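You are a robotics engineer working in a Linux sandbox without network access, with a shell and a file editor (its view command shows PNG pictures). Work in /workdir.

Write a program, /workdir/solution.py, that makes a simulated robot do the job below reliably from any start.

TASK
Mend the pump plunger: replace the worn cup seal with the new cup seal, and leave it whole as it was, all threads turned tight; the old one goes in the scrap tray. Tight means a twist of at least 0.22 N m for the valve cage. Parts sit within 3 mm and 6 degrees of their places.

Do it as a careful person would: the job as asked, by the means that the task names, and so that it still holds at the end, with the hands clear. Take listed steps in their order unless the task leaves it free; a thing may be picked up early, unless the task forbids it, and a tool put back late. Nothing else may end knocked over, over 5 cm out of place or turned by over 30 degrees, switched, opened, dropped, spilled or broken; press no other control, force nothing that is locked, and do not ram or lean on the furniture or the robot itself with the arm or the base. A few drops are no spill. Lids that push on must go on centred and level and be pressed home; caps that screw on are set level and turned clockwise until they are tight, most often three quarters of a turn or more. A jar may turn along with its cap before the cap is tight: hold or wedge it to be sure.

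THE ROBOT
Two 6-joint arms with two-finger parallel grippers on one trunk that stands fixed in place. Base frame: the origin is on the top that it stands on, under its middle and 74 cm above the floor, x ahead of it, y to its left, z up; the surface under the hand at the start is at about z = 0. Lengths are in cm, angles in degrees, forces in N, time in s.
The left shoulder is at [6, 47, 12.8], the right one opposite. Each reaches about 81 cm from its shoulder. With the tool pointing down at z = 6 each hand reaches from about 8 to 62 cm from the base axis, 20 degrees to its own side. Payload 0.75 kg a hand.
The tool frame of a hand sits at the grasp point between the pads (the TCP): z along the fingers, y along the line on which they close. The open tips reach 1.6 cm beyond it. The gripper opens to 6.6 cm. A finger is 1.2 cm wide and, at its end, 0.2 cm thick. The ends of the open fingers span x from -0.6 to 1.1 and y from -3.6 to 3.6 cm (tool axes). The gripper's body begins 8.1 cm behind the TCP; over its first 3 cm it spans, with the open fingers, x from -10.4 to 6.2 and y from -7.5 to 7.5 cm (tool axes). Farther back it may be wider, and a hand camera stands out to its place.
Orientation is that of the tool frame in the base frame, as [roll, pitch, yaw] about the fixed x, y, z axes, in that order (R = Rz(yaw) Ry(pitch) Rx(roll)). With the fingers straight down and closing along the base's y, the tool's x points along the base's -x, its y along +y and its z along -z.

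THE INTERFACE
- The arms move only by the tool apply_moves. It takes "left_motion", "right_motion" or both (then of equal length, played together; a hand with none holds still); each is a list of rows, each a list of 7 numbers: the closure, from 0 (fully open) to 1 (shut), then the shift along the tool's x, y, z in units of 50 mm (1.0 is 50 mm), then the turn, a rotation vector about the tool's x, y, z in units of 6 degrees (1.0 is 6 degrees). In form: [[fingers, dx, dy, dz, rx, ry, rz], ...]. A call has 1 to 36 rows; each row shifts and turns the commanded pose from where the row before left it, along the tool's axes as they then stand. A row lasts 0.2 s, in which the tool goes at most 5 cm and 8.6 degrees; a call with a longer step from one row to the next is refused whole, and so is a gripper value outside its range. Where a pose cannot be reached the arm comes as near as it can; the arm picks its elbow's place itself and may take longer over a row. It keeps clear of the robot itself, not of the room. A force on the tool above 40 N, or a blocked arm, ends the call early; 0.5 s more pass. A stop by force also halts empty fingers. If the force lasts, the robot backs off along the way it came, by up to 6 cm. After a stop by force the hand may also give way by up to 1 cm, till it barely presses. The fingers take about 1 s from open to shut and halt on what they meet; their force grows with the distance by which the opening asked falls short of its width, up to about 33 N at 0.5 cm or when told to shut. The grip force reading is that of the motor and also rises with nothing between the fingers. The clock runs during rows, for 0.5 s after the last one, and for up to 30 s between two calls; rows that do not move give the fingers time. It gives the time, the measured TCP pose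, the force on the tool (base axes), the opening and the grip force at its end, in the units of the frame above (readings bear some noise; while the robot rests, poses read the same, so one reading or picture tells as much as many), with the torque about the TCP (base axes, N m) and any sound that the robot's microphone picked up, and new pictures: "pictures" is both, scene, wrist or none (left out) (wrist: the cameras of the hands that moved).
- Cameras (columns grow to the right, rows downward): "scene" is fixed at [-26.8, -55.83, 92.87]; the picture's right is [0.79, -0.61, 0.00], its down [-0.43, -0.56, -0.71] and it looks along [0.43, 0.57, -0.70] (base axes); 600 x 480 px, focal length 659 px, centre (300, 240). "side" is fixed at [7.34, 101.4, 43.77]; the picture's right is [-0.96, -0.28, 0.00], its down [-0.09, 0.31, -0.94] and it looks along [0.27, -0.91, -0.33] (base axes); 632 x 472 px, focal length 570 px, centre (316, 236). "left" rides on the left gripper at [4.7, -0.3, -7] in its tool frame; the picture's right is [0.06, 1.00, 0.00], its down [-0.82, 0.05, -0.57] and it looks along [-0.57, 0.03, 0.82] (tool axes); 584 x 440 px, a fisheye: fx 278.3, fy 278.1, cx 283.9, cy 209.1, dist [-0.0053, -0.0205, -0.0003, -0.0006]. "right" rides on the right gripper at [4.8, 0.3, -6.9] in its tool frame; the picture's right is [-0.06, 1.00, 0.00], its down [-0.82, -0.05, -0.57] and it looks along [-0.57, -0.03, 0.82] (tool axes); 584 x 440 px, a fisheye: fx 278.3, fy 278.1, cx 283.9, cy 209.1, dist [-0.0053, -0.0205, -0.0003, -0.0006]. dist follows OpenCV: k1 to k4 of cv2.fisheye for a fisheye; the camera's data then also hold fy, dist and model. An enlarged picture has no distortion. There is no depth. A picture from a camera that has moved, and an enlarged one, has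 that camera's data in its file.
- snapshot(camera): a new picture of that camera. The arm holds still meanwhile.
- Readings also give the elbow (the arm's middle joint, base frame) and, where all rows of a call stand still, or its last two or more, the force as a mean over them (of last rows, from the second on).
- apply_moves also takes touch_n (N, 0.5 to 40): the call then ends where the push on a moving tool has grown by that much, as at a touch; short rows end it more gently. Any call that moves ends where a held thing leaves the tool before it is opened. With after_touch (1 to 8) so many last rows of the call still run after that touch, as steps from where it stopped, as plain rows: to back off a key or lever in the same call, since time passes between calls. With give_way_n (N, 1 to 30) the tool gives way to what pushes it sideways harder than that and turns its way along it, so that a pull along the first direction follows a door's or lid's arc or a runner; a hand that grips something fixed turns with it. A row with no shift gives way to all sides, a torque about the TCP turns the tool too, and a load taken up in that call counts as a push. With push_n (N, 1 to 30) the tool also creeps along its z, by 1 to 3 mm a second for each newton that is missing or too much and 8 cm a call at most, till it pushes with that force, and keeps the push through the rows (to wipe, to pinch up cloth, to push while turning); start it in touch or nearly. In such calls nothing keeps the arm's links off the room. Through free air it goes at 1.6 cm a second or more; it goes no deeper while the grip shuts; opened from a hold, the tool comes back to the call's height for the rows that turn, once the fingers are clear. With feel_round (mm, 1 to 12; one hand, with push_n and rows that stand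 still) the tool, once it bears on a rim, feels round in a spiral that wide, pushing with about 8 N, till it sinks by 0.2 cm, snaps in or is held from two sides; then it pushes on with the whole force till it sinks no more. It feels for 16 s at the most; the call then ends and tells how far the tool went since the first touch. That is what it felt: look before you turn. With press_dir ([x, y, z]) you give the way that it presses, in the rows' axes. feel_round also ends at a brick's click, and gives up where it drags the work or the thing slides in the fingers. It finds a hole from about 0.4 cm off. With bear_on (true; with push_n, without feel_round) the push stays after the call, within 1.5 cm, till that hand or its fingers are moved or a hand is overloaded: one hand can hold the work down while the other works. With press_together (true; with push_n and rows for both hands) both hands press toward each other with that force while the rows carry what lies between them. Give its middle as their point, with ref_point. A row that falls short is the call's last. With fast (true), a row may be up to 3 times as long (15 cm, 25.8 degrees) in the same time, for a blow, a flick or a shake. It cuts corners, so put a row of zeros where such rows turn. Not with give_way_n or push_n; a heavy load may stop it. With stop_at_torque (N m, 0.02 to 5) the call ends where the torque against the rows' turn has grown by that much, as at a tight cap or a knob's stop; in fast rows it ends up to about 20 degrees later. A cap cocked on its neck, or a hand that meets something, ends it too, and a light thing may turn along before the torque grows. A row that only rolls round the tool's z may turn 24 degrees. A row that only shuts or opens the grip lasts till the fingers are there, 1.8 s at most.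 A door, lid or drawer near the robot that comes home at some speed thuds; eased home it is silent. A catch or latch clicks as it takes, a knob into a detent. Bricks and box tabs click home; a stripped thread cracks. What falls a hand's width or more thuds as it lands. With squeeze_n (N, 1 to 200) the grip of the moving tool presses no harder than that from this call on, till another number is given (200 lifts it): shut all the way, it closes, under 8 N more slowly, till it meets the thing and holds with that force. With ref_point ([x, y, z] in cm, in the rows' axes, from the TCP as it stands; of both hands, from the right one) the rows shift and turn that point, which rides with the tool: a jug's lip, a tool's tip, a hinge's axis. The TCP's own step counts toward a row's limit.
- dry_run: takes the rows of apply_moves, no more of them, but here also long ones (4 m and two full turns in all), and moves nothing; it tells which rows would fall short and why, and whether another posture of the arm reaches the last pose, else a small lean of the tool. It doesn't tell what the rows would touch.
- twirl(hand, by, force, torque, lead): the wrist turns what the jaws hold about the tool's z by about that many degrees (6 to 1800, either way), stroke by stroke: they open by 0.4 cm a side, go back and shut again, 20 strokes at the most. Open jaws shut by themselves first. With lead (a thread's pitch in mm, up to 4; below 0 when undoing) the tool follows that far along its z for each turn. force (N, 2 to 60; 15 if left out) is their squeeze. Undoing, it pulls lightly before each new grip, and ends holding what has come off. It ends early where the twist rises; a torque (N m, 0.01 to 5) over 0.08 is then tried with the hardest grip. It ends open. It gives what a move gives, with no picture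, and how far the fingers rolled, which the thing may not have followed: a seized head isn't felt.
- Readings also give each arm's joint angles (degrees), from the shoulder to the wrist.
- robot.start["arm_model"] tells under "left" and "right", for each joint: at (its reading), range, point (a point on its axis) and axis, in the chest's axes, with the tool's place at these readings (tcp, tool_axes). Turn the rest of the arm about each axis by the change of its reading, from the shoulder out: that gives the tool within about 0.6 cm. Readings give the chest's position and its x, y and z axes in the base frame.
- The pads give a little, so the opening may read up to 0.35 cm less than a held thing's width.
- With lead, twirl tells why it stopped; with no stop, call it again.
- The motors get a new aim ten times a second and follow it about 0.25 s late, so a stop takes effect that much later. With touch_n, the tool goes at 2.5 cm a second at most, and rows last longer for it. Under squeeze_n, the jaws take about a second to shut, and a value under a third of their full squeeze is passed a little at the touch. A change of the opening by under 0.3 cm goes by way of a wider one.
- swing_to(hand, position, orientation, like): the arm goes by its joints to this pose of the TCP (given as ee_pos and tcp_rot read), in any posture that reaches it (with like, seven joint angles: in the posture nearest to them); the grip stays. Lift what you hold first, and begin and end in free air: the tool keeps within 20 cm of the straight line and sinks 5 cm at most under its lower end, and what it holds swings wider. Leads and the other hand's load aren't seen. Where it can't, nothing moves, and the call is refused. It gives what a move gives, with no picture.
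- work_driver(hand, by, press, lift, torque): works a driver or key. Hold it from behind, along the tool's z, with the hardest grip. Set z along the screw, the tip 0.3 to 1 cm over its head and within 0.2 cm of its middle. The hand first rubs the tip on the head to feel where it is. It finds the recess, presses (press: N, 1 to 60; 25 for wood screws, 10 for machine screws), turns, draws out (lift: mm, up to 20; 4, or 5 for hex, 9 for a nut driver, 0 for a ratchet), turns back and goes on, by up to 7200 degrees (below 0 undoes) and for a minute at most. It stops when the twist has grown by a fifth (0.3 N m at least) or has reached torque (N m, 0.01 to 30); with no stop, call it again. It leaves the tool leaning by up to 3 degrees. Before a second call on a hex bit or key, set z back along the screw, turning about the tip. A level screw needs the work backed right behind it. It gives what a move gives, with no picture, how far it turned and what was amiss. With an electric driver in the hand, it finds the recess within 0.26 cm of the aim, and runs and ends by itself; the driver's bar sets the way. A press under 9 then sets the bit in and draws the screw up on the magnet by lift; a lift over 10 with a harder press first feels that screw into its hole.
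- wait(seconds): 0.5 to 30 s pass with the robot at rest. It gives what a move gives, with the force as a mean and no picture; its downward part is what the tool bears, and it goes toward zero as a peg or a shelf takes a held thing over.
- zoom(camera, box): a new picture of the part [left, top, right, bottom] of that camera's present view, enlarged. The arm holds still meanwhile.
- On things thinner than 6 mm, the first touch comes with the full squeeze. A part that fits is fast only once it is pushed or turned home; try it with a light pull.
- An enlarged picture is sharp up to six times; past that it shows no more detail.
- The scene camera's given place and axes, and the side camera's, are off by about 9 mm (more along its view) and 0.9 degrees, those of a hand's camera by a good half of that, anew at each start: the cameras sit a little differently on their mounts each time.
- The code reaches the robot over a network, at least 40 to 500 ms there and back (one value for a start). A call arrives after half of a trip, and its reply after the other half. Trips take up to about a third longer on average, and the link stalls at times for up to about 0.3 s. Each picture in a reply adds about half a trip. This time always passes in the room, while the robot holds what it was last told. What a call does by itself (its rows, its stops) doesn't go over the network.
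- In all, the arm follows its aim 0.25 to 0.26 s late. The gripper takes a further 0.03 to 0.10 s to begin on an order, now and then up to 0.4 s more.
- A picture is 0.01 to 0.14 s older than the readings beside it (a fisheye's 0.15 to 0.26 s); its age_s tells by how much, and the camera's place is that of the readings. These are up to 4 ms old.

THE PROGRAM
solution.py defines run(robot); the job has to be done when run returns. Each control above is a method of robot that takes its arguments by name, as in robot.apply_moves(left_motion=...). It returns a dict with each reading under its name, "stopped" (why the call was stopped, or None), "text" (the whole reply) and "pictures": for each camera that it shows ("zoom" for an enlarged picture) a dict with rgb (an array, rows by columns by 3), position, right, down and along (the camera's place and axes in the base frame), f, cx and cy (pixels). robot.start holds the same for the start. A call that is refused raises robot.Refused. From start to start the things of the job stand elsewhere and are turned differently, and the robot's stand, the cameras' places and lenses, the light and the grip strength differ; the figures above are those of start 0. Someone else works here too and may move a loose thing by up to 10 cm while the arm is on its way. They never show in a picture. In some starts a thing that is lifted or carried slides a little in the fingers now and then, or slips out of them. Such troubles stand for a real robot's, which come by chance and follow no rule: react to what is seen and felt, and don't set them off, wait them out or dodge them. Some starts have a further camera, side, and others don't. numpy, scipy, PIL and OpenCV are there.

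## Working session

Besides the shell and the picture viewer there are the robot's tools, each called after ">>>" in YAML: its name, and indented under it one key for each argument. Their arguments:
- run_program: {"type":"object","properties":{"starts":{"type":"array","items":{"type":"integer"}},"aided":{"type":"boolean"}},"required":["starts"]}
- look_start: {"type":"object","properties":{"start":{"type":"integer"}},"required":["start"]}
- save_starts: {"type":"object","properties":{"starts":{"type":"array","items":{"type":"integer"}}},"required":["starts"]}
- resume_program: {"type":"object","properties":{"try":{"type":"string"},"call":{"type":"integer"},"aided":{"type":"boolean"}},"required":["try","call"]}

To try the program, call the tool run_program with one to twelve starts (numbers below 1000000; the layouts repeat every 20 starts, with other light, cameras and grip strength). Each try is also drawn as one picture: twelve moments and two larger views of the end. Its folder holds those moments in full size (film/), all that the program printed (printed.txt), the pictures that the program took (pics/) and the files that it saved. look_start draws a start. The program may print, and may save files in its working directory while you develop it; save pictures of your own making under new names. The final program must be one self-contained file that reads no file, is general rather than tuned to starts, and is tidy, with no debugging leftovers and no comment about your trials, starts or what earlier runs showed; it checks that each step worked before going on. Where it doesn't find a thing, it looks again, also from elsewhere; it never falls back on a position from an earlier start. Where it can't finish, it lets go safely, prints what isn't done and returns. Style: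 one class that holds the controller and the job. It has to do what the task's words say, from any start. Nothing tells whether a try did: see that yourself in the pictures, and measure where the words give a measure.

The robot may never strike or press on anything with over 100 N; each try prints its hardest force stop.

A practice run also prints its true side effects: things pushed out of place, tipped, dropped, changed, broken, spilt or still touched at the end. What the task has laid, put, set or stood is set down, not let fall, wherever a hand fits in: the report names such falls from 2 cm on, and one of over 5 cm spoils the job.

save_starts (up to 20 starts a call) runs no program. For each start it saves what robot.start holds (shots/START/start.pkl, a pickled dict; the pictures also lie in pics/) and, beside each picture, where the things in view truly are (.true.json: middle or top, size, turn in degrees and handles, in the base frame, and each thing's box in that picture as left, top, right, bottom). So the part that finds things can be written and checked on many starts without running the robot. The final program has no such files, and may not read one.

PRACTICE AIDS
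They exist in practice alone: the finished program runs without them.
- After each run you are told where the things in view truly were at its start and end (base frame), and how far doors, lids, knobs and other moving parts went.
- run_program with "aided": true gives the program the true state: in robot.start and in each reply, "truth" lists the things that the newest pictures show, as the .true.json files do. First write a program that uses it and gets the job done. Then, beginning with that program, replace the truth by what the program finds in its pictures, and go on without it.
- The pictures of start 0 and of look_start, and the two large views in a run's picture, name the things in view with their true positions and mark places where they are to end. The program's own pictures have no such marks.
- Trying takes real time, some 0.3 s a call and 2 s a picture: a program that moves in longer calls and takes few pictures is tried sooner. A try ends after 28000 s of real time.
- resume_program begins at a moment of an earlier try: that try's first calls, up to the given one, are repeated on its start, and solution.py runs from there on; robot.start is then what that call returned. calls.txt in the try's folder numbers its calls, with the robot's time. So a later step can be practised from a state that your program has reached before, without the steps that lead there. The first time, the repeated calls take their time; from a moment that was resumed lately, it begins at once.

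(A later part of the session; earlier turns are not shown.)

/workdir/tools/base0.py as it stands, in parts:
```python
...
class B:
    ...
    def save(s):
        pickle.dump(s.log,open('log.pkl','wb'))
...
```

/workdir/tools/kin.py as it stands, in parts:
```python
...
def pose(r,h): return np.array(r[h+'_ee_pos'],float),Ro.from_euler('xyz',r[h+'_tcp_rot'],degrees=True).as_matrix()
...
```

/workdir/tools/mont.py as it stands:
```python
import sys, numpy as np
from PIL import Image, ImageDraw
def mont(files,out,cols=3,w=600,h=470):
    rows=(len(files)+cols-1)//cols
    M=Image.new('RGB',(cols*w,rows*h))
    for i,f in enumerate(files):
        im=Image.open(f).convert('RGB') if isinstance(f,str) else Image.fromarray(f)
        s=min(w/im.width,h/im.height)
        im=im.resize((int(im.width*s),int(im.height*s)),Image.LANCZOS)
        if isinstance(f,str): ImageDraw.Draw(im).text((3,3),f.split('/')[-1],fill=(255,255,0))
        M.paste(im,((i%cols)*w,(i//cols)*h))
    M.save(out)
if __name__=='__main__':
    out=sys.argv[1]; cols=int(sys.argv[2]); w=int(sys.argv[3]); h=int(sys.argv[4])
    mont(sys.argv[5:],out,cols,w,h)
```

>>> run_program:
  starts: [9,14,15,7]
  aided: true

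```text
start 9: the program ran to its end; ended at 124 s after 96 calls; force stops 0; side effects: none; picture: runs/004_start9/film.png
truly, at the start (base frame, cm): cup seal middle [13.2, 10.3, 0.7], turned 6.0 degrees; seal spacer middle [20.5, 0.0, 5.5], turned -90.0 degrees; cup seal middle [20.5, 0.0, 7.5], turned -90.0 degrees; pressure ring middle [20.5, 0.0, 8.2], turned -90.0 degrees; valve cage middle [20.5, 0.0, 12.7], turned -90.0 degrees; worn cup seal middle [20.5, 0.0, 4.5], turned -90.0 degrees; scrap top [11.5, -20.2, 0.4], turned -97.0 degrees; pump plunger leaflet middle [40.8, 33.5, 13.3], turned -93.0 degrees; scrap tray middle [11.5, -20.2, 1.4], turned -97.0 degrees; pump cylinder middle [58.0, -36.0, 3.4], turned -82.0 degrees
truly, at the end (base frame, cm): cup seal middle [13.2, 10.3, 0.7], turned 6.0 degrees; seal spacer middle [20.5, 0.0, 5.5], turned -90.0 degrees; cup seal middle [20.5, 0.0, 7.5], turned -90.0 degrees; pressure ring middle [20.5, 0.0, 8.2], turned -90.0 degrees; valve cage middle [20.5, 0.0, 12.7], turned -90.0 degrees; worn cup seal middle [20.5, 0.0, 4.5], turned -90.0 degrees; scrap top [11.5, -20.2, 0.4], turned -97.0 degrees; pump plunger leaflet middle [40.8, 33.5, 13.3], turned -93.0 degrees; scrap tray middle [11.5, -20.2, 1.4], turned -97.0 degrees
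ght [219, 0, 426, 229] (0, -3, 21, 0) 1.4s
(0, 0, 21, 0) 1.3s t 99.9 p [20.67  0.16 19.57] err [ 0.17  0.16 -1.43] [-1.55  0.06  0.15] F [5.6, 17.7, 4.8] M [-0.23, 0.08, 0.0] op 6.62 0.0 q [72.9, 30.0, 0.0, 52.8, -0.4, 98.7, -0.2] None
  pic right [190, 0, 376, 229] (0, 0, 21, 0) 1.7s
(-10, 0, 30, 0) 2.1s t 102.3 p [17.65 -9.09 29.3 ] err [ 0.1   0.47 -0.7 ] [-0.66 -0.11  0.15] F [6.3, 18.0, 8.8] M [0.38, -0.09, 0.04] op 6.62 0.1 q [73.1, 9.7, 0.0, 65.0, -0.3, 105.9, 0.0] None
  pic right [216, 67, 356, 255] (-10, 0, 30, 0) 1.4s
(-20, 0, 30, 0) 2.1s t 104.5 p [ 14.57 -18.85  29.76] err [-0.03  0.26 -0.24] [-0.6  -0.24  0.15] F [4.4, 12.1, 9.8] M [-0.38, 0.12, 0.0] op 6.62 0.0 q [73.3, -10.6, 0.0, 88.4, -0.4, 102.8, 0.2] None
  pic right [225, 136, 353, 317] (-20, 0, 30, 0) 1.6s
(-20, 0, 18, 0) 1.8s t 106.7 p [ 14.53 -19.    18.38] err [-0.07  0.11  0.38] [ 0.36 -0.53  0.24] F [1.2, 4.9, 5.8] M [-0.34, 0.12, -0.02] op 6.62 0.0 q [73.3, -12.1, 0.0, 111.7, -0.4, 79.9, 0.2] None
  pic right [213, 176, 363, 403] (-20, 0, 18, 0) 2.1s
(-12, 0, 12, 0) 1.7s t 108.7 p [ 16.9  -11.96  12.12] err [-0.06 -0.49  0.12] [-0.18 -0.26  0.15] F [-4.8, -13.1, -2.1] M [-0.38, 0.14, 0.0] op 6.62 0.1 q [72.9, 4.9, 0.0, 104.8, -0.3, 70.4, 0.0] None
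  pic right [190, 140, 379, 440] (-12, 0, 12, 0) 1.9s
(-12, 0, 20, 0) 1.7s t 110.8 p [ 17.07 -11.71  18.89] err [ 0.11 -0.24 -1.11] [-1.46  0.03 -0.05] F [0.5, -1.7, -9.6] M [0.34, -0.13, -0.02] op 6.62 0.0 q [72.8, 3.4, 0.0, 93.4, -0.4, 84.7, 0.0] None
  pic right [206, 113, 371, 372] (-12, 0, 20, 0) 1.9s
(-6, 10, 20, -60) 2.4s t 113.6 p [ 9.22 -2.97 20.11] err [ 0.04 -0.18  0.11] [-0.18 -0.55  0.14] F [-0.9, -18.2, -8.8] M [0.39, 0.0, 0.07] op 6.62 0.1 q [86.1, 16.4, 0.0, 73.2, -0.6, 90.5, 73.1] None
  pic right [210, 118, 385, 347] (-6, 10, 20, -60) 2.1s
(-6, -10, 20, 60) 3.4s t 117.8 p [28.   -9.02 20.15] err [-0.29 -0.34  0.15] [-0.01 -0.28 -0.05] F [-6.8, -11.6, -4.8] M [-0.24, 0.0, -0.03] op 6.62 0.0 q [60.0, 15.7, 0.0, 74.2, -0.3, 90.0, -72.8] None
  pic right [197, 98, 379, 353] (-6, -10, 20, 60) 1.5s
(-10, 0, 30, 0) 2.2s t 120.5 p [17.74 -9.32 28.67] err [ 0.19  0.24 -1.33] [-1.81  0.24  0.15] F [0.5, -1.9, -10.1] M [0.33, -0.19, 0.01] op 6.62 0.1 q [72.9, 9.8, 0.0, 66.1, -0.3, 105.9, -0.3] None
  pic right [217, 73, 358, 265] (-10, 0, 30, 0) 1.8s
park 2.9s t 124.1 p [ 22.13 -34.76  33.  ] err [0.13 0.24 0.  ] [ 0.3 -0.4  0.6] F [6.7, 6.1, 8.3] M [0.26, -0.3, 0.0] op 6.62 0.0 q [37.1, -26.3, 0.0, 95.5, 0.0, 110.3, 36.5] None

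start 14: the program ran to its end; ended at 114 s after 96 calls; force stops 0; side effects: none; picture: runs/004_start14/film.png
truly, at the start (base frame, cm): cup seal middle [16.9, 17.2, 0.7], turned -124.0 degrees; seal spacer middle [20.5, 0.0, 5.5], turned -90.0 degrees; cup seal middle [20.5, 0.0, 7.5], turned -90.0 degrees; pressure ring middle [20.5, 0.0, 8.2], turned -90.0 degrees; valve cage middle [20.5, 0.0, 12.7], turned -90.0 degrees; worn cup seal middle [20.5, 0.0, 4.5], turned -90.0 degrees; scrap top [14.2, -17.6, 0.4], turned -51.0 degrees; scrap tray middle [14.2, -17.6, 1.4], turned -51.0 degrees; pump plunger leaflet middle [54.8, 33.0, 13.3], turned -73.0 degrees
truly, at the end (base frame, cm): cup seal middle [16.9, 17.2, 0.7], turned -124.0 degrees; seal spacer middle [20.5, 0.0, 5.5], turned -90.0 degrees; cup seal middle [20.5, 0.0, 7.5], turned -90.0 degrees; pressure ring middle [20.5, 0.0, 8.2], turned -90.0 degrees; valve cage middle [20.5, 0.0, 12.7], turned -90.0 degrees; worn cup seal middle [20.5, 0.0, 4.5], turned -90.0 degrees; scrap top [14.2, -17.6, 0.4], turned -51.0 degrees; scrap tray middle [14.2, -17.6, 1.4], turned -51.0 degrees; pump plunger leaflet middle [54.8, 33.0, 13.3], turned -73.0 degrees
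right [218, 0, 420, 220] (0, -3, 21, 0) 1.3s
(0, 0, 21, 0) 0.8s t 91.5 p [20.61  0.15 19.96] err [ 0.11  0.15 -1.04] [-1.21  0.16  0.05] F [6.5, 18.7, 5.2] M [-0.29, 0.1, 0.02] op 6.58 0.0 q [72.9, 29.8, 0.0, 52.5, -0.2, 98.9, -0.1] None
  pic right [189, 0, 374, 225] (0, 0, 21, 0) 1.3s
(-10, 0, 30, 0) 2.1s t 93.7 p [17.68 -9.1  29.55] err [ 0.13  0.46 -0.45] [-0.63 -0.01 -0.05] F [4.9, 16.1, 7.5] M [0.26, -0.09, -0.03] op 6.58 0.1 q [73.0, 9.9, 0.0, 64.3, -0.2, 106.5, 0.0] None
  pic right [216, 66, 356, 253] (-10, 0, 30, 0) 1.3s
(-20, 0, 30, 0) 1.6s t 95.7 p [ 14.83 -18.93  29.71] err [ 0.23  0.18 -0.29] [-0.54 -0.04 -0.05] F [2.3, 11.4, 8.7] M [-0.33, 0.09, -0.06] op 6.58 0.0 q [72.7, -10.7, 0.0, 88.6, -0.2, 102.6, -0.3] None
  pic right [226, 136, 354, 317] (-20, 0, 30, 0) 1.4s
(-20, 0, 18, 0) 1.7s t 97.7 p [ 14.64 -19.18  18.05] err [ 0.04 -0.07  0.05] [ 0.42 -0.34  0.04] F [1.7, 5.3, 4.5] M [-0.32, 0.09, 0.02] op 6.58 0.0 q [72.9, -12.3, 0.0, 112.6, -0.2, 79.2, 0.0] None
  pic right [214, 178, 364, 406] (-20, 0, 18, 0) 2.1s
(-12, 0, 12, 0) 1.6s t 99.4 p [ 16.85 -11.97  12.25] err [-0.11 -0.5   0.25] [ 0.23 -0.28  0.05] F [-3.5, -10.5, -1.4] M [-0.32, 0.07, 0.02] op 6.58 0.2 q [72.9, 4.5, 0.0, 105.0, -0.2, 70.3, 0.1] None
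  pic right [189, 139, 378, 440] (-12, 0, 12, 0) 1.5s
(-12, 0, 20, 0) 1.4s t 101.2 p [ 16.88 -11.73  19.16] err [-0.08 -0.26 -0.84] [-1.21  0.16  0.05] F [1.4, 1.3, -7.0] M [0.31, -0.1, 0.03] op 6.58 0.1 q [73.0, 3.0, 0.0, 93.3, -0.2, 85.0, 0.1] None
  pic right [204, 112, 368, 368] (-12, 0, 20, 0) 1.3s
(-6, 10, 20, -60) 2.2s t 103.8 p [ 9.1  -2.97 20.24] err [-0.08 -0.18  0.24] [ 0.21 -0.46  0.25] F [0.1, -12.4, -4.8] M [0.13, 0.09, 0.09] op 6.58 0.1 q [86.2, 16.1, 0.0, 73.4, -0.4, 90.3, 73.0] None
  pic right [209, 119, 382, 346] (-6, 10, 20, -60) 1.9s
(-6, -10, 20, 60) 3.6s t 107.8 p [28.08 -8.83 20.26] err [-0.21 -0.15  0.26] [ 0.55 -0.31 -0.26] F [-7.4, -12.3, -6.6] M [0.27, -0.23, -0.05] op 6.58 0.0 q [60.0, 15.8, 0.0, 73.9, 0.0, 89.7, -72.7] None
  pic right [199, 95, 382, 350] (-6, -10, 20, 60) 1.4s
(-10, 0, 30, 0) 2.3s t 110.3 p [17.79 -9.2  28.79] err [ 0.24  0.36 -1.21] [-1.49  0.25 -0.05] F [1.7, 2.0, -6.4] M [0.28, -0.01, 0.06] op 6.58 0.2 q [72.8, 9.9, 0.0, 65.7, -0.2, 105.9, -0.1] None
  pic right [216, 71, 358, 262] (-10, 0, 30, 0) 1.7s
park 2.6s t 113.7 p [ 22.22 -34.97  32.85] err [ 0.22  0.03 -0.15] [0.4 0.  0.5] F [6.2, 5.5, 6.2] M [0.16, -0.24, -0.02] op 6.58 0.1 q [36.2, -26.4, 0.0, 95.9, 0.4, 110.3, 35.8] None

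start 15: the program ran to its end; ended at 112 s after 96 calls; force stops 0; side effects: none; picture: runs/004_start15/film.png
truly, at the start (base frame, cm): cup seal middle [26.5, 24.6, 0.7], turned 20.0 degrees; seal spacer middle [25.5, 0.0, 5.5], turned -90.0 degrees; cup seal middle [25.5, 0.0, 7.5], turned -90.0 degrees; pressure ring middle [25.5, 0.0, 8.2], turned -90.0 degrees; valve cage middle [25.5, 0.0, 12.7], turned -90.0 degrees; worn cup seal middle [25.5, 0.0, 4.5], turned -90.0 degrees; scrap top [36.3, -21.1, 0.4], turned -65.0 degrees; scrap tray middle [36.3, -21.1, 1.4], turned -65.0 degrees; pump plunger leaflet middle [52.3, 19.2, 13.3], turned -75.0 degrees
truly, at the end (base frame, cm): cup seal middle [26.5, 24.6, 0.7], turned 20.0 degrees; seal spacer middle [25.5, 0.0, 5.5], turned -90.0 degrees; cup seal middle [25.5, 0.0, 7.5], turned -90.0 degrees; pressure ring middle [25.5, 0.0, 8.2], turned -90.0 degrees; valve cage middle [25.5, 0.0, 12.7], turned -90.0 degrees; worn cup seal middle [25.5, 0.0, 4.5], turned -90.0 degrees; scrap top [36.3, -21.1, 0.4], turned -65.0 degrees; scrap tray middle [36.3, -21.1, 1.4], turned -65.0 degrees; pump plunger leaflet middle [52.3, 19.2, 13.3], turned -75.0 degrees
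ic right [213, 0, 428, 231] (0, -3, 21, 0) 1.2s
(0, 0, 21, 0) 1.1s t 90.2 p [25.77  0.08 19.61] err [ 0.27  0.08 -1.39] [-1.52  0.52 -0.07] F [8.2, 16.6, 3.5] M [-0.12, 0.03, 0.04] op 6.57 0.1 q [67.3, 35.3, 0.0, 43.7, -0.1, 102.6, -0.2] None
  pic right [185, 0, 380, 232] (0, 0, 21, 0) 1.3s
(-10, 0, 30, 0) 1.7s t 92.3 p [21.92 -8.9  29.17] err [ 0.25  0.34 -0.83] [-0.78  0.21 -0.07] F [8.0, 16.9, 7.4] M [0.3, -0.13, 0.01] op 6.57 0.2 q [67.4, 13.6, 0.0, 59.8, -0.1, 107.5, -0.1] None
  pic right [213, 67, 359, 258] (-10, 0, 30, 0) 1.6s
(-20, 0, 30, 0) 1.3s t 94.0 p [ 17.89 -18.41  29.68] err [ 0.05  0.06 -0.32] [-0.68  0.18 -0.07] F [4.9, 10.5, 7.6] M [-0.31, 0.13, 0.02] op 6.57 0.0 q [67.5, -7.7, 0.0, 85.5, -0.2, 102.9, 0.1] None
  pic right [222, 137, 355, 320] (-20, 0, 30, 0) 1.4s
(-20, 0, 18, 0) 1.6s t 96.0 p [ 17.86 -18.49  18.1 ] err [ 0.02 -0.02  0.1 ] [ 0.05 -0.13 -0.07] F [2.8, 5.4, 4.9] M [-0.33, 0.14, 0.08] op 6.57 0.1 q [67.5, -8.8, 0.0, 108.9, -0.2, 79.8, 0.1] None
  pic right [210, 178, 367, 407] (-20, 0, 18, 0) 1.6s
(-12, 0, 12, 0) 1.6s t 97.7 p [ 20.79 -11.44  12.23] err [-0.11 -0.36  0.23] [-0.04 -0.09  0.03] F [-4.6, -10.5, -1.2] M [-0.29, 0.11, 0.0] op 6.57 0.0 q [67.5, 7.9, 0.0, 100.5, -0.2, 71.6, 0.1] None
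  pic right [184, 137, 382, 440] (-12, 0, 12, 0) 1.8s
(-12, 0, 20, 0) 1.5s t 99.4 p [ 20.88 -11.19  18.88] err [-0.02 -0.11 -1.12] [-1.46  0.39 -0.06] F [0.6, 0.5, -7.4] M [0.33, -0.13, 0.0] op 6.57 0.1 q [67.5, 6.8, 0.0, 89.1, -0.2, 85.7, 0.1] None
  pic right [199, 111, 372, 373] (-12, 0, 20, 0) 1.4s
(-6, 10, 20, -60) 2.1s t 101.9 p [13.96 -1.98 20.22] err [-0.   -0.27  0.22] [ 0.06 -0.5  -0.07] F [-2.6, -15.5, -7.4] M [0.34, 0.04, 0.05] op 6.57 0.0 q [80.2, 19.6, 0.0, 68.2, -0.4, 92.0, 72.7] None
  pic right [211, 124, 381, 345] (-6, 10, 20, -60) 1.3s
(-6, -10, 20, 60) 3.5s t 106.1 p [32.18 -9.61 20.24] err [-0.26 -0.24  0.24] [ 0.34 -0.12  0.03] F [-9.5, -11.5, -5.2] M [0.07, -0.11, -0.02] op 6.57 0.0 q [55.0, 19.3, 0.0, 68.6, 0.0, 91.7, -72.5] None
  pic right [199, 96, 378, 351] (-6, -10, 20, 60) 2.1s
(-10, 0, 30, 0) 2.2s t 108.6 p [21.87 -9.04 28.88] err [ 0.2   0.2  -1.12] [-1.29  0.53  0.23] F [0.5, 0.1, -6.7] M [0.34, -0.05, 0.02] op 6.57 0.0 q [67.3, 13.5, 0.0, 60.5, 0.0, 107.4, -0.4] None
  pic right [212, 71, 359, 263] (-10, 0, 30, 0) 1.5s
park 2.8s t 111.7 p [ 22.23 -34.97  32.99] err [ 0.23  0.03 -0.01] [0.5 0.  0.6] F [7.0, 5.1, 7.2] M [0.17, -0.33, -0.05] op 6.57 0.0 q [36.1, -26.3, 0.0, 95.6, 0.5, 110.5, 35.7] None

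start 7: the program ran to its end; ended at 55 s after 49 calls; force stops 0; side effects: none; picture: runs/004_start7/film.png
truly, at the start (base frame, cm): cup seal middle [16.2, 26.1, 0.7], turned 25.0 degrees; seal spacer middle [30.5, 10.0, 5.5], turned -90.0 degrees; cup seal middle [30.5, 10.0, 7.5], turned -90.0 degrees; pressure ring middle [30.5, 10.0, 8.2], turned -90.0 degrees; valve cage middle [30.5, 10.0, 12.7], turned -90.0 degrees; worn cup seal middle [30.5, 10.0, 4.5], turned -90.0 degrees; scrap top [42.1, -9.1, 0.4], turned -92.0 degrees; pump plunger leaflet middle [62.2, 37.2, 13.3], turned -87.0 degrees
truly, at the end (base frame, cm): cup seal middle [16.2, 26.1, 0.7], turned 25.0 degrees; seal spacer middle [30.5, 10.0, 5.5], turned -90.0 degrees; cup seal middle [30.5, 10.0, 7.5], turned -90.0 degrees; pressure ring middle [30.5, 10.0, 8.2], turned -90.0 degrees; valve cage middle [30.5, 10.0, 12.7], turned -90.0 degrees; worn cup seal middle [30.5, 10.0, 4.5], turned -90.0 degrees; scrap top [42.1, -9.1, 0.4], turned -92.0 degrees
.3, 3.6] None
  pic left [208, 0, 427, 234] (0, -3, 21, 0) 1.3s
(0, 0, 21, 0) 1.3s t 34.4 p [30.62  9.97 20.07] err [ 0.12 -0.03 -0.93] [ 1.28  0.61 -0.01] F [0.7, -2.8, -4.3] M [-0.1, -0.16, 0.07] op 6.58 0.0 q [56.4, 18.0, 0.0, 70.9, -0.2, 92.5, -0.1] None
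  pic left [181, 0, 386, 229] (0, 0, 21, 0) 1.3s
(-10, 0, 30, 0) 1.9s t 36.5 p [25.4  17.92 29.43] err [ 0.42 -0.42 -0.57] [ 0.72  0.36 -0.11] F [8.6, -11.9, 6.8] M [-0.28, -0.24, -0.03] op 6.58 0.0 q [56.4, 0.0, 0.0, 77.3, -0.1, 103.5, -0.3] None
  pic left [202, 64, 357, 256] (-10, 0, 30, 0) 1.7s
(-20, 0, 30, 0) 1.3s t 38.2 p [19.73 26.42 29.82] err [ 0.27 -0.26 -0.18] [ 0.31  0.08 -0.11] F [6.2, -8.7, 6.3] M [-0.25, -0.29, 0.01] op 6.58 0.1 q [56.4, -19.5, 0.0, 96.6, -0.1, 103.3, -0.3] None
  pic left [206, 132, 348, 316] (-20, 0, 30, 0) 1.4s
(-20, 0, 18, 0) 1.6s t 40.2 p [19.66 26.64 18.12] err [ 0.2  -0.04  0.12] [-0.03 -0.14 -0.01] F [2.4, -3.9, 4.8] M [0.34, 0.17, 0.04] op 6.58 0.1 q [56.3, -20.8, 0.0, 120.2, -0.1, 80.6, -0.2] None
  pic left [192, 176, 359, 407] (-20, 0, 18, 0) 1.3s
(-12, 0, 12, 0) 1.7s t 41.9 p [23.72 20.27 12.25] err [-0.15  0.26  0.25] [ 0.14 -0.03 -0.01] F [-7.2, 8.8, -1.2] M [0.33, 0.14, 0.02] op 6.58 0.0 q [56.5, -3.5, 0.0, 114.7, -0.1, 68.8, 0.0] None
  pic left [175, 134, 386, 440] (-12, 0, 12, 0) 1.9s
(-12, 0, 20, 0) 1.7s t 43.6 p [24.02 20.05 19.1 ] err [ 0.15  0.04 -0.9 ] [ 1.22  0.69 -0.01] F [1.7, -3.1, -7.7] M [-0.27, -0.26, 0.01] op 6.58 0.1 q [56.3, -5.1, 0.0, 103.1, -0.1, 83.5, -0.2] None
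  pic left [187, 107, 370, 369] (-12, 0, 20, 0) 1.5s
(-6, 10, 20, -60) 2.1s t 46.2 p [35.34 20.62 20.18] err [-0.19  0.1   0.18] [-0.13 -0.04 -0.01] F [-10.7, 8.9, -6.3] M [-0.25, -0.29, 0.03] op 6.58 0.0 q [42.0, 6.8, 0.0, 86.4, 0.0, 86.6, -74.6] None
  pic left [192, 98, 359, 350] (-6, 10, 20, -60) 1.4s
(-6, -10, 20, 60) 2.9s t 50.1 p [18.81  9.86 20.14] err [-0.04  0.38  0.14] [-0.08 -0.41 -0.31] F [-3.8, 12.1, -5.0] M [-0.1, 0.04, -0.03] op 6.58 0.0 q [71.1, 6.4, 0.0, 87.1, -0.3, 86.3, 74.3] None
  pic left [192, 122, 362, 347] (-6, -10, 20, 60) 1.6s
(-10, 0, 30, 0) 2.2s t 52.6 p [25.1  18.09 28.95] err [ 0.12 -0.25 -1.05] [1.53 0.77 0.19] F [0.7, -1.6, -6.6] M [-0.26, -0.23, 0.04] op 6.58 0.0 q [56.6, -0.2, 0.0, 78.4, -0.2, 103.5, 0.2] None
  pic left [201, 70, 358, 264] (-10, 0, 30, 0) 1.4s
park 1.9s t 55.3 p [22.32 34.84 32.98] err [ 0.32 -0.16 -0.02] [-0.1  0.1 -0.5] F [6.4, -6.4, 6.2] M [-0.22, -0.28, 0.0] op 6.58 0.1 q [36.5, -25.8, 0.0, 95.2, 0.2, 110.7, 36.0] None
```

```bash
cd /workdir; ls -l --time-style=full-iso runs/*/log.pkl; df -h . | tail -1
```

```text
-rw-r--r-- 1 agent agent 31955163 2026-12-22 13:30:37.925139443 +0000 runs/003_start0/log.pkl
-rw-r--r-- 1 agent agent 50649544 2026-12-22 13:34:36.393149501 +0000 runs/004_start14/log.pkl
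-rw-r--r-- 1 agent agent 50655240 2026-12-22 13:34:34.089149404 +0000 runs/004_start15/log.pkl
-rw-r--r-- 1 agent agent 26980913 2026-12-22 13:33:16.569146135 +0000 runs/004_start7/log.pkl
-rw-r--r-- 1 agent agent 50655503 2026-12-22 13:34:44.505149844 +0000 runs/004_start9/log.pkl
/dev/vda        252G  1.8G   80G   3% /
```

```bash
cd /workdir; A=($(ls runs/004_start9/pics/*zoom.png)); B=($(ls runs/004_start14/pics/*zoom.png)); C=($(ls runs/004_start15/pics/*zoom.png)); python3 tools/mont.py /tmp/m.png 3 584 584 ${A[0]} ${B[1]} ${C[23]} ${A[15]} ${B[18]} ${C[43]}
```

```text
(no output)
```

View /tmp/m.png

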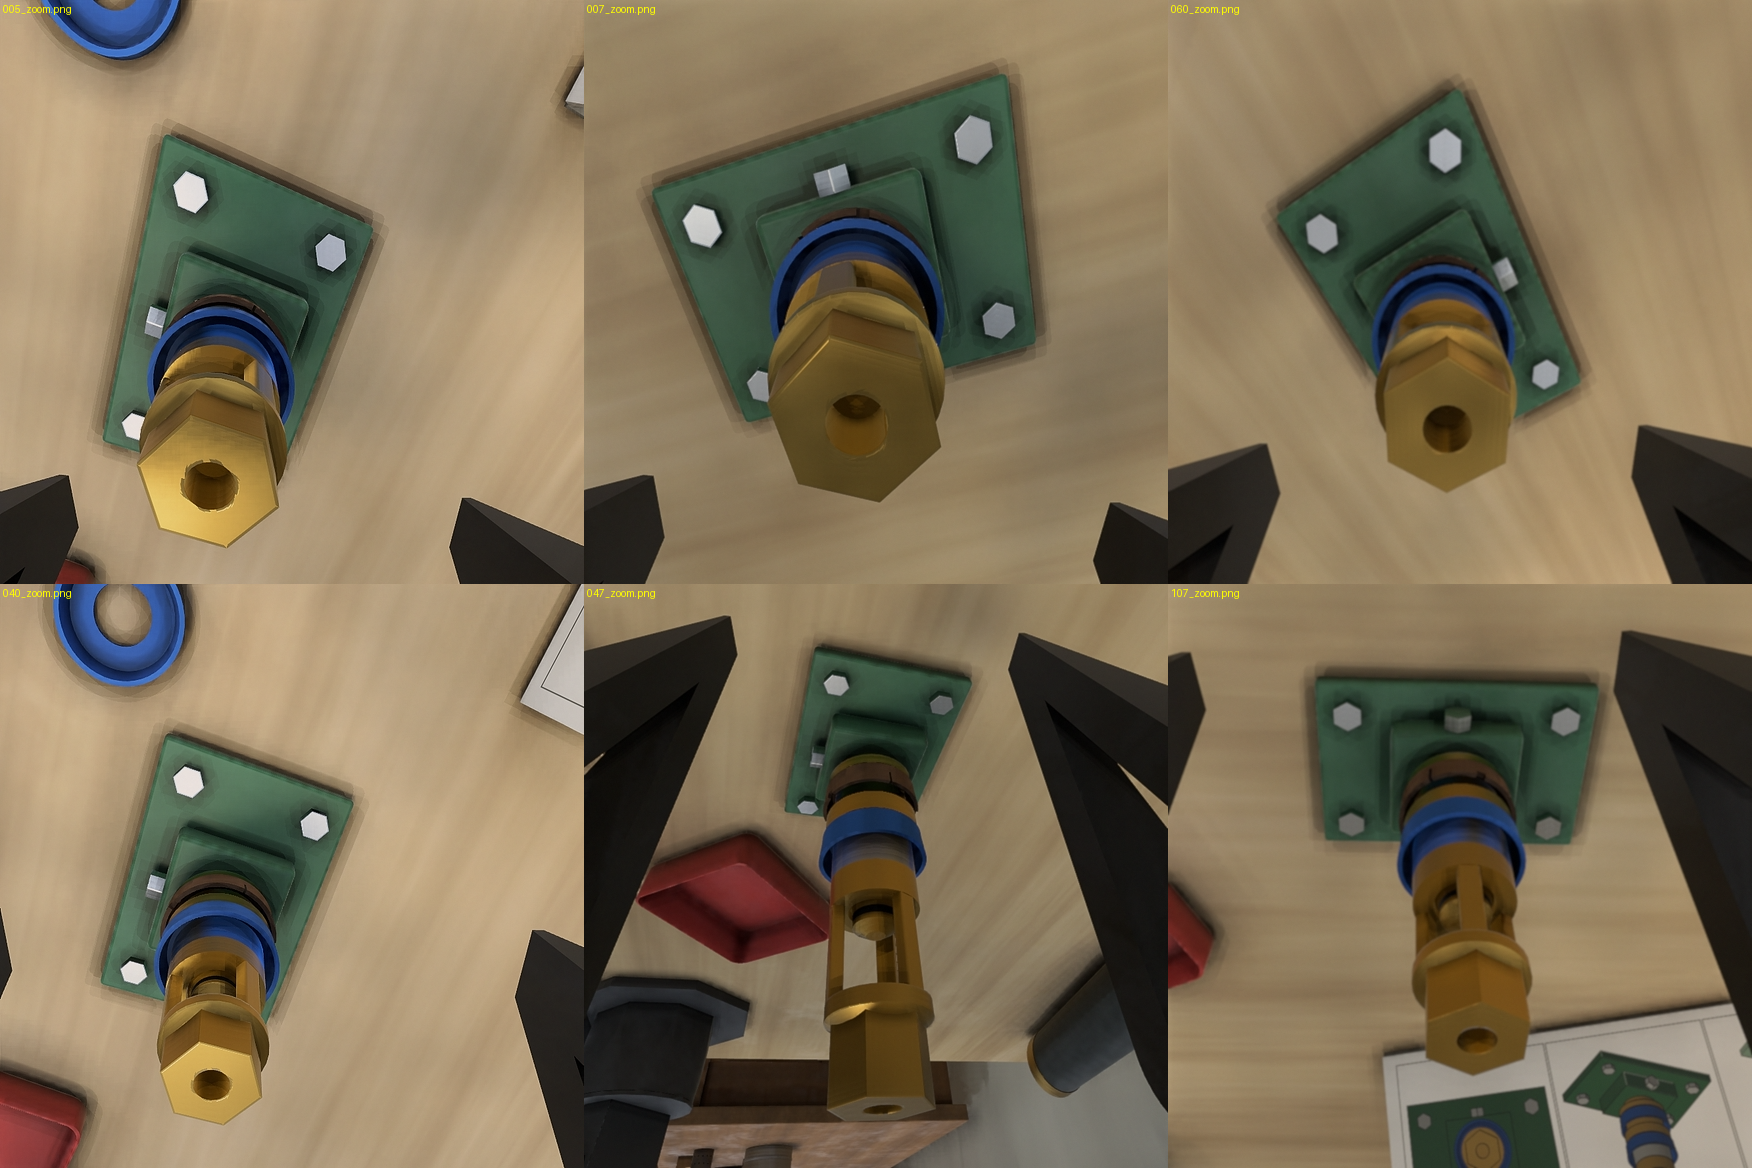

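```bash
cd /workdir; cat > /tmp/a.py <<'E'
import json,numpy as np
np.set_printoptions(precision=2,suppress=True)
def bp(f,u,v,z):
    c=json.load(open(f)); d=np.array(c['along'])+np.array(c['right'])*(u-c['cx'])/c['f']+np.array(c['down'])*(v-c['cy'])/c['f']
    p=np.array(c['position']); return p+d*(z-p[2])/d[2]
f='runs/002_start0/pics/008_zoom.json'
for n,u,v,z in [('cl',94,308,.8),('cr',477,399,.8),('b',143,300,1.3),('b',427,381,1.3),('b',308,453,1.3),('blk',184,311,2.4),('blk',385,335,2.4),('top',302,58,16.3),('hex',293,27,16.3),('hex',339,38,16.3),('hex',347,70,16.3),('hex',311,90,16.3),('hex',265,77,16.3),('hex',257,46,16.3)]: print(n,bp(f,u,v,z))
f='runs/002_start0/pics/005_zoom.json'
c=json.load(open(f))
def pr(P):
    d=np.array(P)-c['position']; z=d@c['along']; return np.array([c['cx']+c['f']*(d@c['right'])/z,c['cy']+c['f']*(d@c['down'])/z]),c['f']/z
for z in (0,3.8,8.2,9.2,16.3): print(z,pr([30.5,5,z]))
E
python3 /tmp/a.py; python3 -c "
from PIL import Image
im=Image.open('/workdir/runs/002_start0/pics/005_zoom.png').crop((150,10,450,470)).resize((900,1380),Image.LANCZOS); im.save('/tmp/m.png')"
```

```text
cl [26.39  9.64  0.8 ]
cr [35.1  -3.01  0.8 ]
b [27.89  8.45  1.3 ]
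b [33.87 -1.46  1.3 ]
b [27.9  -1.39  1.3 ]
blk [28.13  6.26  2.4 ]
blk [33.45  0.6   2.4 ]
top [30.72  3.55 16.3 ]
hex [31.54  4.98 16.3 ]
hex [32.46  3.54 16.3 ]
hex [31.58  2.11 16.3 ]
hex [29.89  2.11 16.3 ]
hex [29.04  3.6  16.3 ]
hex [29.86  5.   16.3 ]
0 (array([295.44, 401.01]), np.float64(22.66754145535331))
3.8 (array([296.8 , 321.03]), np.float64(22.931766464645865))
8.2 (array([298.42, 226.07]), np.float64(23.245512106103572))
9.2 (array([298.79, 204.12]), np.float64(23.318018977470775))
16.3 (array([301.51,  44.28]), np.float64(23.846118897140844))
```

View /tmp/m.png

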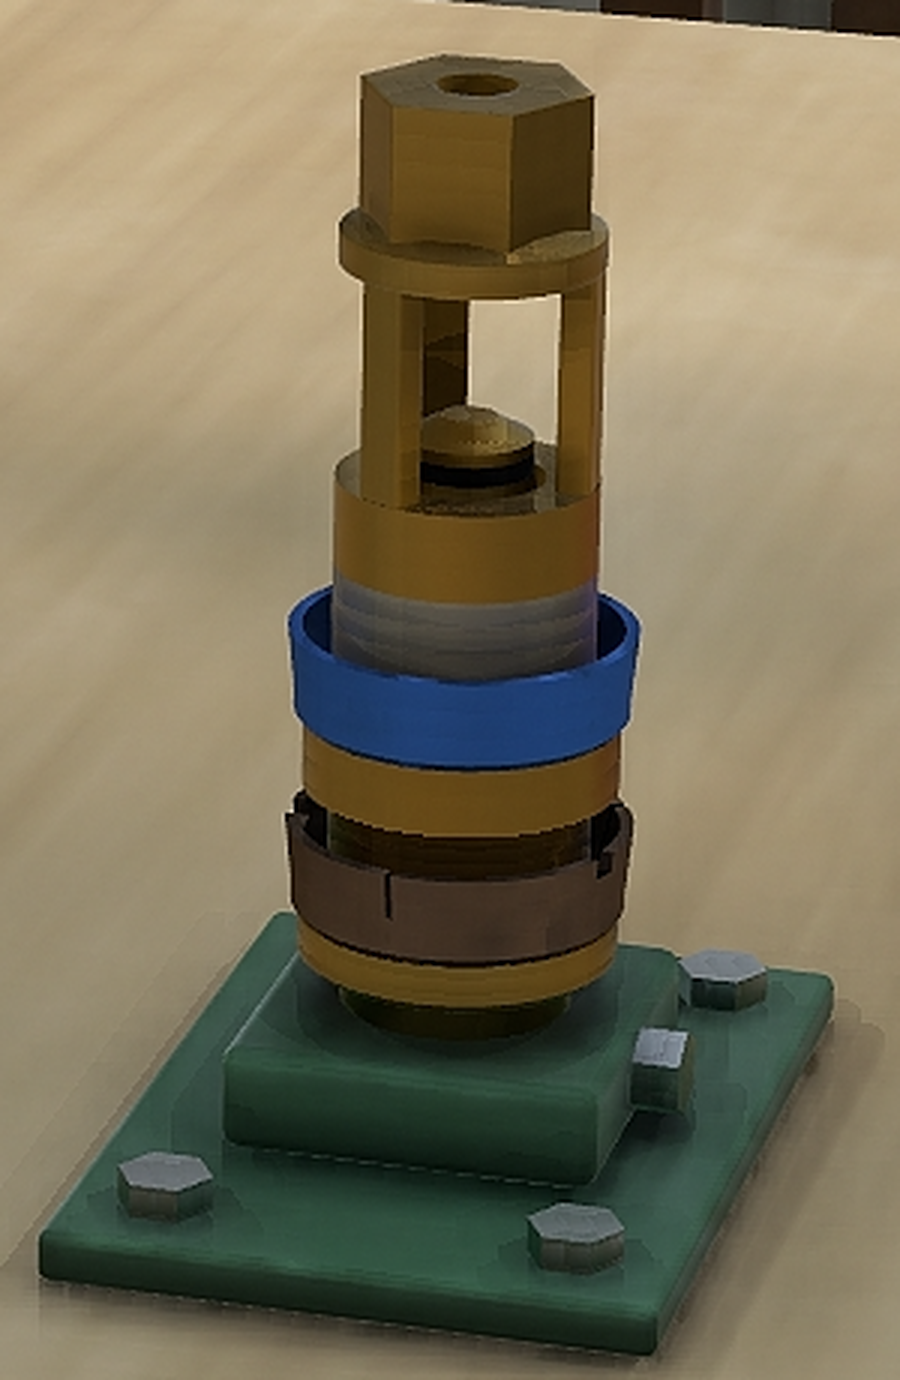

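```bash
cd /workdir; cat > tools/trk0.py <<'E'
import numpy as np, cv2
from scipy.spatial.transform import Rotation as Ro
from scipy.ndimage import gaussian_filter1d
def rot(v): return Ro.from_rotvec(v).as_matrix()
def camRT(c): return np.array([c['right'],c['down'],c['along']]).T, np.array(c['position'],float)
def ortho(R):
    u,_,v=np.linalg.svd(R); return u@v
def proj(c,X): return np.stack([c['cx']+c['f']*X[...,0]/X[...,2],c['cy']+c['f']*X[...,1]/X[...,2]],-1)-0.5
def feats(rgb):
    f=rgb.astype(np.float32); R,G,B=f[...,0],f[...,1],f[...,2]; S=R+G+B+20
    return dict(green=np.clip(np.minimum(G-.92*R,2*(G-.85*B)),0,None), isgreen=(np.minimum(G-R,G-B*.95)/S>.035).astype(np.float32),blue=np.clip(B-np.maximum(R,G),0,None),red=R,rgb=f)
def hidden(P,eye,cyls):
    h=np.zeros(len(P),bool)
    for r,z0,z1 in cyls:
        d=eye-P; t0=np.clip((z0-P[:,2])/d[:,2],0,1); t1=np.clip((z1-P[:,2])/d[:,2],0,1)
        t=np.clip(-(P[:,:2]*d[:,:2]).sum(1)/(d[:,:2]**2).sum(1),t0,t1)
        h|=(np.linalg.norm(P[:,:2]+t[:,None]*d[:,:2],axis=1)<r)&(t1>t0)
    return h
def poly(V,z,n):
    V=np.array(V,float); W=np.roll(V,-1,0); t=(np.arange(n)+1)/(n+1)
    P=(V[:,None]+(W-V)[:,None]*t[None,:,None]).reshape(-1,2); T=np.repeat(W-V,n,0); T/=np.linalg.norm(T,axis=1)[:,None]
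    return np.c_[P,np.full(len(P),z)],np.c_[T,np.zeros(len(P))]
def circ(r,z,n):
    a=np.arange(n)*2*np.pi/n
    return np.c_[r*np.cos(a),r*np.sin(a),np.full(n,z)],np.c_[-np.sin(a),np.cos(a),0*a]
def hexa(af,ph): 
    a=np.radians(ph+60*np.arange(6)); return af/np.sqrt(3)*np.c_[np.cos(a),np.sin(a)]
G0=dict(a=4.5,b=6.5,t=.8,bx=3,by=5,bz=1.3,baf=1.2,sr=2.52,sz=8.2,haf=3.0,hz=16.3,t0=0.)
def model(eye,g=G0):
    out=[]
    P,T=poly([[g['a'],g['b']],[-g['a'],g['b']],[-g['a'],-g['b']],[g['a'],-g['b']]],g['t'],30)
    N=np.c_[T[:,1],-T[:,0],0*T[:,0]]; P[(N@eye)>np.abs(N@[4.5,6.5,0]),2]=g['t0']
    out.append((P,T,'green'))
    for sx in(1,-1):
        for sy in(1,-1): out.append((*poly(hexa(g['baf'],0)+[sx*g['bx'],sy*g['by']],g['bz'],2),'red'))
    out.append((*circ(g['sr'],g['sz'],60),'rgb'))
    out.append((*poly(hexa(g['haf'],0),g['hz'],8),'rgb'))
    return np.vstack([o[0] for o in out]),np.vstack([o[1] for o in out]),np.concatenate([[o[2]]*len(o[0]) for o in out])
CY=[(2.6,3.2,8.1),(2.0,8.2,14.3),(1.8,14.3,16.2)]
def search(F,uv,n,reach):
    s=np.arange(-reach-3,reach+3.01,.5,dtype=np.float32)
    xy=(uv[:,None]+n[:,None]*s[None,:,None]).astype(np.float32)
    v=cv2.remap(F,xy[...,0],xy[...,1],cv2.INTER_LINEAR,borderMode=cv2.BORDER_REPLICATE)
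    g=-gaussian_filter1d(v,1.8,axis=1,order=1)*2
    if g.ndim==3: g=np.linalg.norm(g,axis=2)
    k=g[:,6:-6].argmax(1)+6; i=np.arange(len(k)); a,b,c=g[i,k-1],g[i,k],g[i,k+1]
    ok=(b>=a)&(b>=c)
    return s[k]+.5*np.clip((a-c)/(2*(a-2*b+c)-1e-9),-1,1),b*ok
def track(c,R,e,g=G0,sched=(40,25,12,6,3,3),kinds=None):
    """R camera axes in object frame, e eye in object frame"""
    F=feats(c['rgb']); H,W=c['rgb'].shape[:2]
    m=cv2.morphologyEx(F['isgreen'].astype(np.uint8),cv2.MORPH_OPEN,np.ones((3,3)))
    n,lab,st,ce=cv2.connectedComponentsWithStats(m); k=1+st[1:,4].argmax()
    gx,gy=np.meshgrid(np.linspace(-4.4,4.4,20),np.linspace(-6.4,6.4,28)); Q=np.c_[gx.ravel(),gy.ravel(),gx.ravel()*0+.8]
    Q=Q[~hidden(Q,e,CY)]; X=(Q-e)@R; w=1/X[:,2]**3; a=(X/X[:,2:]*w[:,None]).sum(0); a/=np.linalg.norm(a)
    b=np.array([(ce[k][0]-c['cx'])/c['f'],(ce[k][1]-c['cy'])/c['f'],1]); b/=np.linalg.norm(b)
    R=R@rot(np.cross(b,a))
    for reach in sched:
        P,T,K=model(e,g); e0=e.copy()
        uv=proj(c,(P-e)@R); t=proj(c,(P+T*.01-e)@R)-uv; t/=np.linalg.norm(t,axis=1)[:,None]; nn=np.c_[-t[:,1],t[:,0]]
        ok=~hidden(P,e,CY)&(uv.min(1)>4)&(uv[:,0]<W-4)&(uv[:,1]<H-4)
        if reach>12: ok&=K=='green'
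        if reach>6: ok&=K!='rgb'
        if kinds: ok&=np.isin(K,kinds)
        d=np.zeros(len(P)); sg=d.copy()
        for kk in set(K[ok]):
            i=ok&(K==kk); d[i],sg[i]=search(F[kk] if reach<=12 else F['isgreen']*50,uv[i],nn[i],reach)
        ok&=sg>3; tg=(uv*nn).sum(1)+d
        for it in range(5):
            X=(P[ok]-e)@R; r=(proj(c,X)*nn[ok]).sum(1)-tg[ok]
            gX=c['f']/X[:,2:]*np.c_[nn[ok],-(nn[ok]*X[:,:2]).sum(1)/X[:,2]]
            J=np.c_[-gX@R.T,np.cross(gX,X)]
            sc=max(.4,1.5*np.median(np.abs(r))); w=1/(1+(r/sc)**2)/sc**2
            A=J.T@(J*w[:,None]); dx=-np.linalg.solve(A+np.diag([1,1,1,400,400,400]),J.T@(w*r))
            e=e+dx[:3]; R=R@rot(dx[3:])
    return R,e,dict(ok=ok,nn=nn,tg=tg,r=r,e0=e0,uv=uv,d=d,K=K,A=A)
def draw(c,o,s=1):
    im=cv2.resize(c['rgb'],None,fx=s,fy=s,interpolation=cv2.INTER_CUBIC)
    for u,r in zip(o['uv'][o['ok']],o['r']): cv2.circle(im,tuple(np.int32((u+.5)*s*8-4)),8,(255,0,255) if abs(r)<1 else (255,0,0),-1,cv2.LINE_AA,3)
    return im
E
cat > /tmp/a.py <<'E'
import sys,pickle; sys.path.insert(0,'tools')
from kin import *; from trk0 import *; from mont import mont
np.set_printoptions(precision=2,suppress=True,linewidth=200)
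ims=[];D=[]
for st in (9,14,15,7):
    L=pickle.load(open(f'runs/004_start{st}/log.pkl','rb'))
    S=np.array([t for t in L[0]['r']['truth'] if t['name']=='valve cage'][0]['centre'],float); S[2]=0
    for e in L:
        if 'cam' not in e: continue
        c=e['r']['pictures']['zoom']; R0,e0=camRT(c); R0=ortho(R0)
        R,ey,o=track(c,R0,e0-S); h=e['cam']
        p,Rt=pose(e['read'],h); M=R@R0.T; pt=ey+S+M@(p-e0)
        if st==9: print(st,h,'%-18s'%e['tag'],'dp',pt-p,'rot',Ro.from_matrix(M).as_rotvec(degrees=True),'n',o['ok'].sum(),'med %.2f'%np.median(abs(o['r'])))
        ims.append(draw(c,o)); D.append(dict(st=st,h=h,S=S,R=R,e=ey,o=o,c={k:v for k,v in c.items() if k!='rgb'},read=e['read'],tag=e['tag']))
pickle.dump(D,open('/tmp/D.pkl','wb'))
mont([ims[i] for i in (0,47,115,15,64,135)],'/tmp/m.png',3,584,584)
E
python3 /tmp/a.py
```

```text
9 left (0, 0, 21, 0)      dp [0.92 1.27 0.27] rot [ 3.08 -3.23 -0.49] n 192 med 0.30
9 left (0, 0, 21, 60)     dp [0.32 1.13 0.19] rot [ 3.47 -3.26 -0.51] n 218 med 0.18
9 left (0, 0, 21, 120)    dp [0.03 0.43 0.16] rot [ 4.04 -3.08 -0.46] n 201 med 0.21
9 left (0, 0, 21, 0)      dp [0.99 1.14 0.25] rot [ 3.18 -3.11 -0.5 ] n 188 med 0.18
9 left (0, 0, 21, -60)    dp [1.59 0.65 0.2 ] rot [ 3.01 -2.15 -0.4 ] n 198 med 0.21
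9 left (0, 0, 21, -120)   dp [1.27 0.03 0.15] rot [ 3.52 -2.17 -0.53] n 208 med 0.26
9 left (0, 0, 21, 0)      dp [0.98 1.19 0.26] rot [ 3.17 -3.1  -0.56] n 193 med 0.22
9 left (-3, 0, 21, 0)     dp [1.01 1.27 0.3 ] rot [ 3.09 -3.25 -0.92] n 191 med 0.23
9 left (0, 0, 21, 0)      dp [0.92 1.2  0.26] rot [ 3.16 -3.29 -0.51] n 192 med 0.22
9 left (2, 0, 21, 0)      dp [0.92 1.13 0.22] rot [ 3.31 -2.99 -0.25] n 175 med 0.19
9 left (0, 0, 21, 0)      dp [0.92 1.18 0.3 ] rot [ 3.09 -3.26 -0.63] n 187 med 0.19
9 left (0, 3, 21, 0)      dp [1.42 1.26 0.17] rot [ 3.05 -1.52 -0.61] n 169 med 0.14
9 left (0, 0, 21, 0)      dp [0.99 1.18 0.29] rot [ 3.19 -3.05 -0.65] n 191 med 0.22
9 left (0, -3, 21, 0)     dp [1.03 1.24 0.23] rot [ 2.88 -3.27 -0.7 ] n 185 med 0.12
9 left (0, 0, 21, 0)      dp [0.94 1.23 0.26] rot [ 3.05 -3.21 -0.64] n 186 med 0.25
9 left (-10, 0, 30, 0)    dp [1.54 1.56 0.44] rot [ 2.93 -2.14 -0.23] n 195 med 0.25
9 left (-20, 0, 30, 0)    dp [1.2  1.96 0.56] rot [ 3.02 -3.09 -0.35] n 201 med 0.38
9 left (-20, 0, 18, 0)    dp [1.6  1.71 0.41] rot [ 3.08 -2.5  -1.86] n 177 med 0.32
9 left (-12, 0, 12, 0)    dp [1.73 1.85 0.56] rot [ 3.12 -0.88 -2.57] n 148 med 0.54
9 left (-12, 0, 20, 0)    dp [2.26 1.5  0.68] rot [ 3.64 -0.14 -1.73] n 156 med 0.54
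9 left (-6, 10, 20, -60)  dp [1.94 0.88 0.53] rot [ 3.9  -1.05 -1.1 ] n 173 med 0.34
9 left (-6, -10, 20, 60)  dp [0.39 1.21 0.04] rot [ 2.66 -4.56 -1.07] n 210 med 0.49
9 left (-10, 0, 30, 0)    dp [1.5  1.54 0.45] rot [ 2.96 -2.16 -0.3 ] n 195 med 0.24
9 right (0, 0, 21, 0)      dp [-0.93 -0.78  0.01] rot [ 0.89  4.48 -0.58] n 176 med 0.15
9 right (0, 0, 21, 60)     dp [-0.31 -1.46 -0.03] rot [ 0.68  5.97 -0.77] n 166 med 0.15
9 right (0, 0, 21, 120)    dp [ 0.33 -1.48 -0.04] rot [-0.07  5.71 -0.55] n 228 med 0.17
9 right (0, 0, 21, 0)      dp [-0.9  -0.73 -0.01] rot [ 0.78  4.61 -0.53] n 180 med 0.26
9 right (0, 0, 21, -60)    dp [-0.43 -0.11  0.04] rot [ 0.35  4.26 -0.55] n 227 med 0.19
9 right (0, 0, 21, -120)   dp [ 0.34 -0.14 -0.04] rot [-0.38  4.43 -0.58] n 202 med 0.20
9 right (0, 0, 21, 0)      dp [-0.96 -0.76  0.04] rot [ 0.86  4.42 -0.54] n 169 med 0.16
9 right (-3, 0, 21, 0)     dp [-0.92 -0.79  0.05] rot [ 0.99  4.83 -1.11] n 182 med 0.14
9 right (0, 0, 21, 0)      dp [-0.87 -0.77  0.02] rot [ 0.87  4.79 -0.56] n 194 med 0.27
9 right (2, 0, 21, 0)      dp [-0.77 -0.68  0.07] rot [ 0.46  4.61 -0.2 ] n 172 med 0.13
9 right (0, 0, 21, 0)      dp [-0.86 -0.66  0.09] rot [ 0.64  4.67 -0.65] n 184 med 0.16
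9 right (0, 3, 21, 0)      dp [-0.84 -0.77  0.01] rot [ 0.43  4.72 -0.71] n 187 med 0.12
9 right (0, 0, 21, 0)      dp [-0.82 -0.74  0.06] rot [ 0.8   4.9  -0.71] n 194 med 0.19
9 right (0, -3, 21, 0)     dp [-0.51 -0.83  0.09] rot [ 1.4   5.79 -0.76] n 170 med 0.17
9 right (0, 0, 21, 0)      dp [-0.81 -0.73  0.05] rot [ 0.82  4.89 -0.68] n 195 med 0.23
9 right (-10, 0, 30, 0)    dp [-0.71 -0.93  0.25] rot [ 0.82  5.5  -0.01] n 183 med 0.30
9 right (-20, 0, 30, 0)    dp [-1.62 -1.02  0.32] rot [ 0.52  4.58 -0.31] n 201 med 0.18
9 right (-20, 0, 18, 0)    dp [-1.3  -1.03  0.52] rot [ 0.43  5.56 -2.35] n 154 med 0.43
9 right (-12, 0, 12, 0)    dp [-1.23 -1.38 -0.06] rot [ 1.53  4.25 -3.19] n 178 med 0.49
9 right (-12, 0, 20, 0)    dp [-1.28 -0.93  0.08] rot [ 0.65  4.65 -1.98] n 201 med 0.25
9 right (-6, 10, 20, -60)  dp [-0.67 -0.28 -0.22] rot [-0.83  3.87 -1.3 ] n 211 med 0.42
9 right (-6, -10, 20, 60)  dp [-0.35 -1.37  0.48] rot [ 1.43  5.6  -1.39] n 164 med 0.31
9 right (-10, 0, 30, 0)    dp [-1.01 -1.22  0.06] rot [ 1.41  5.   -0.04] n 189 med 0.25
```

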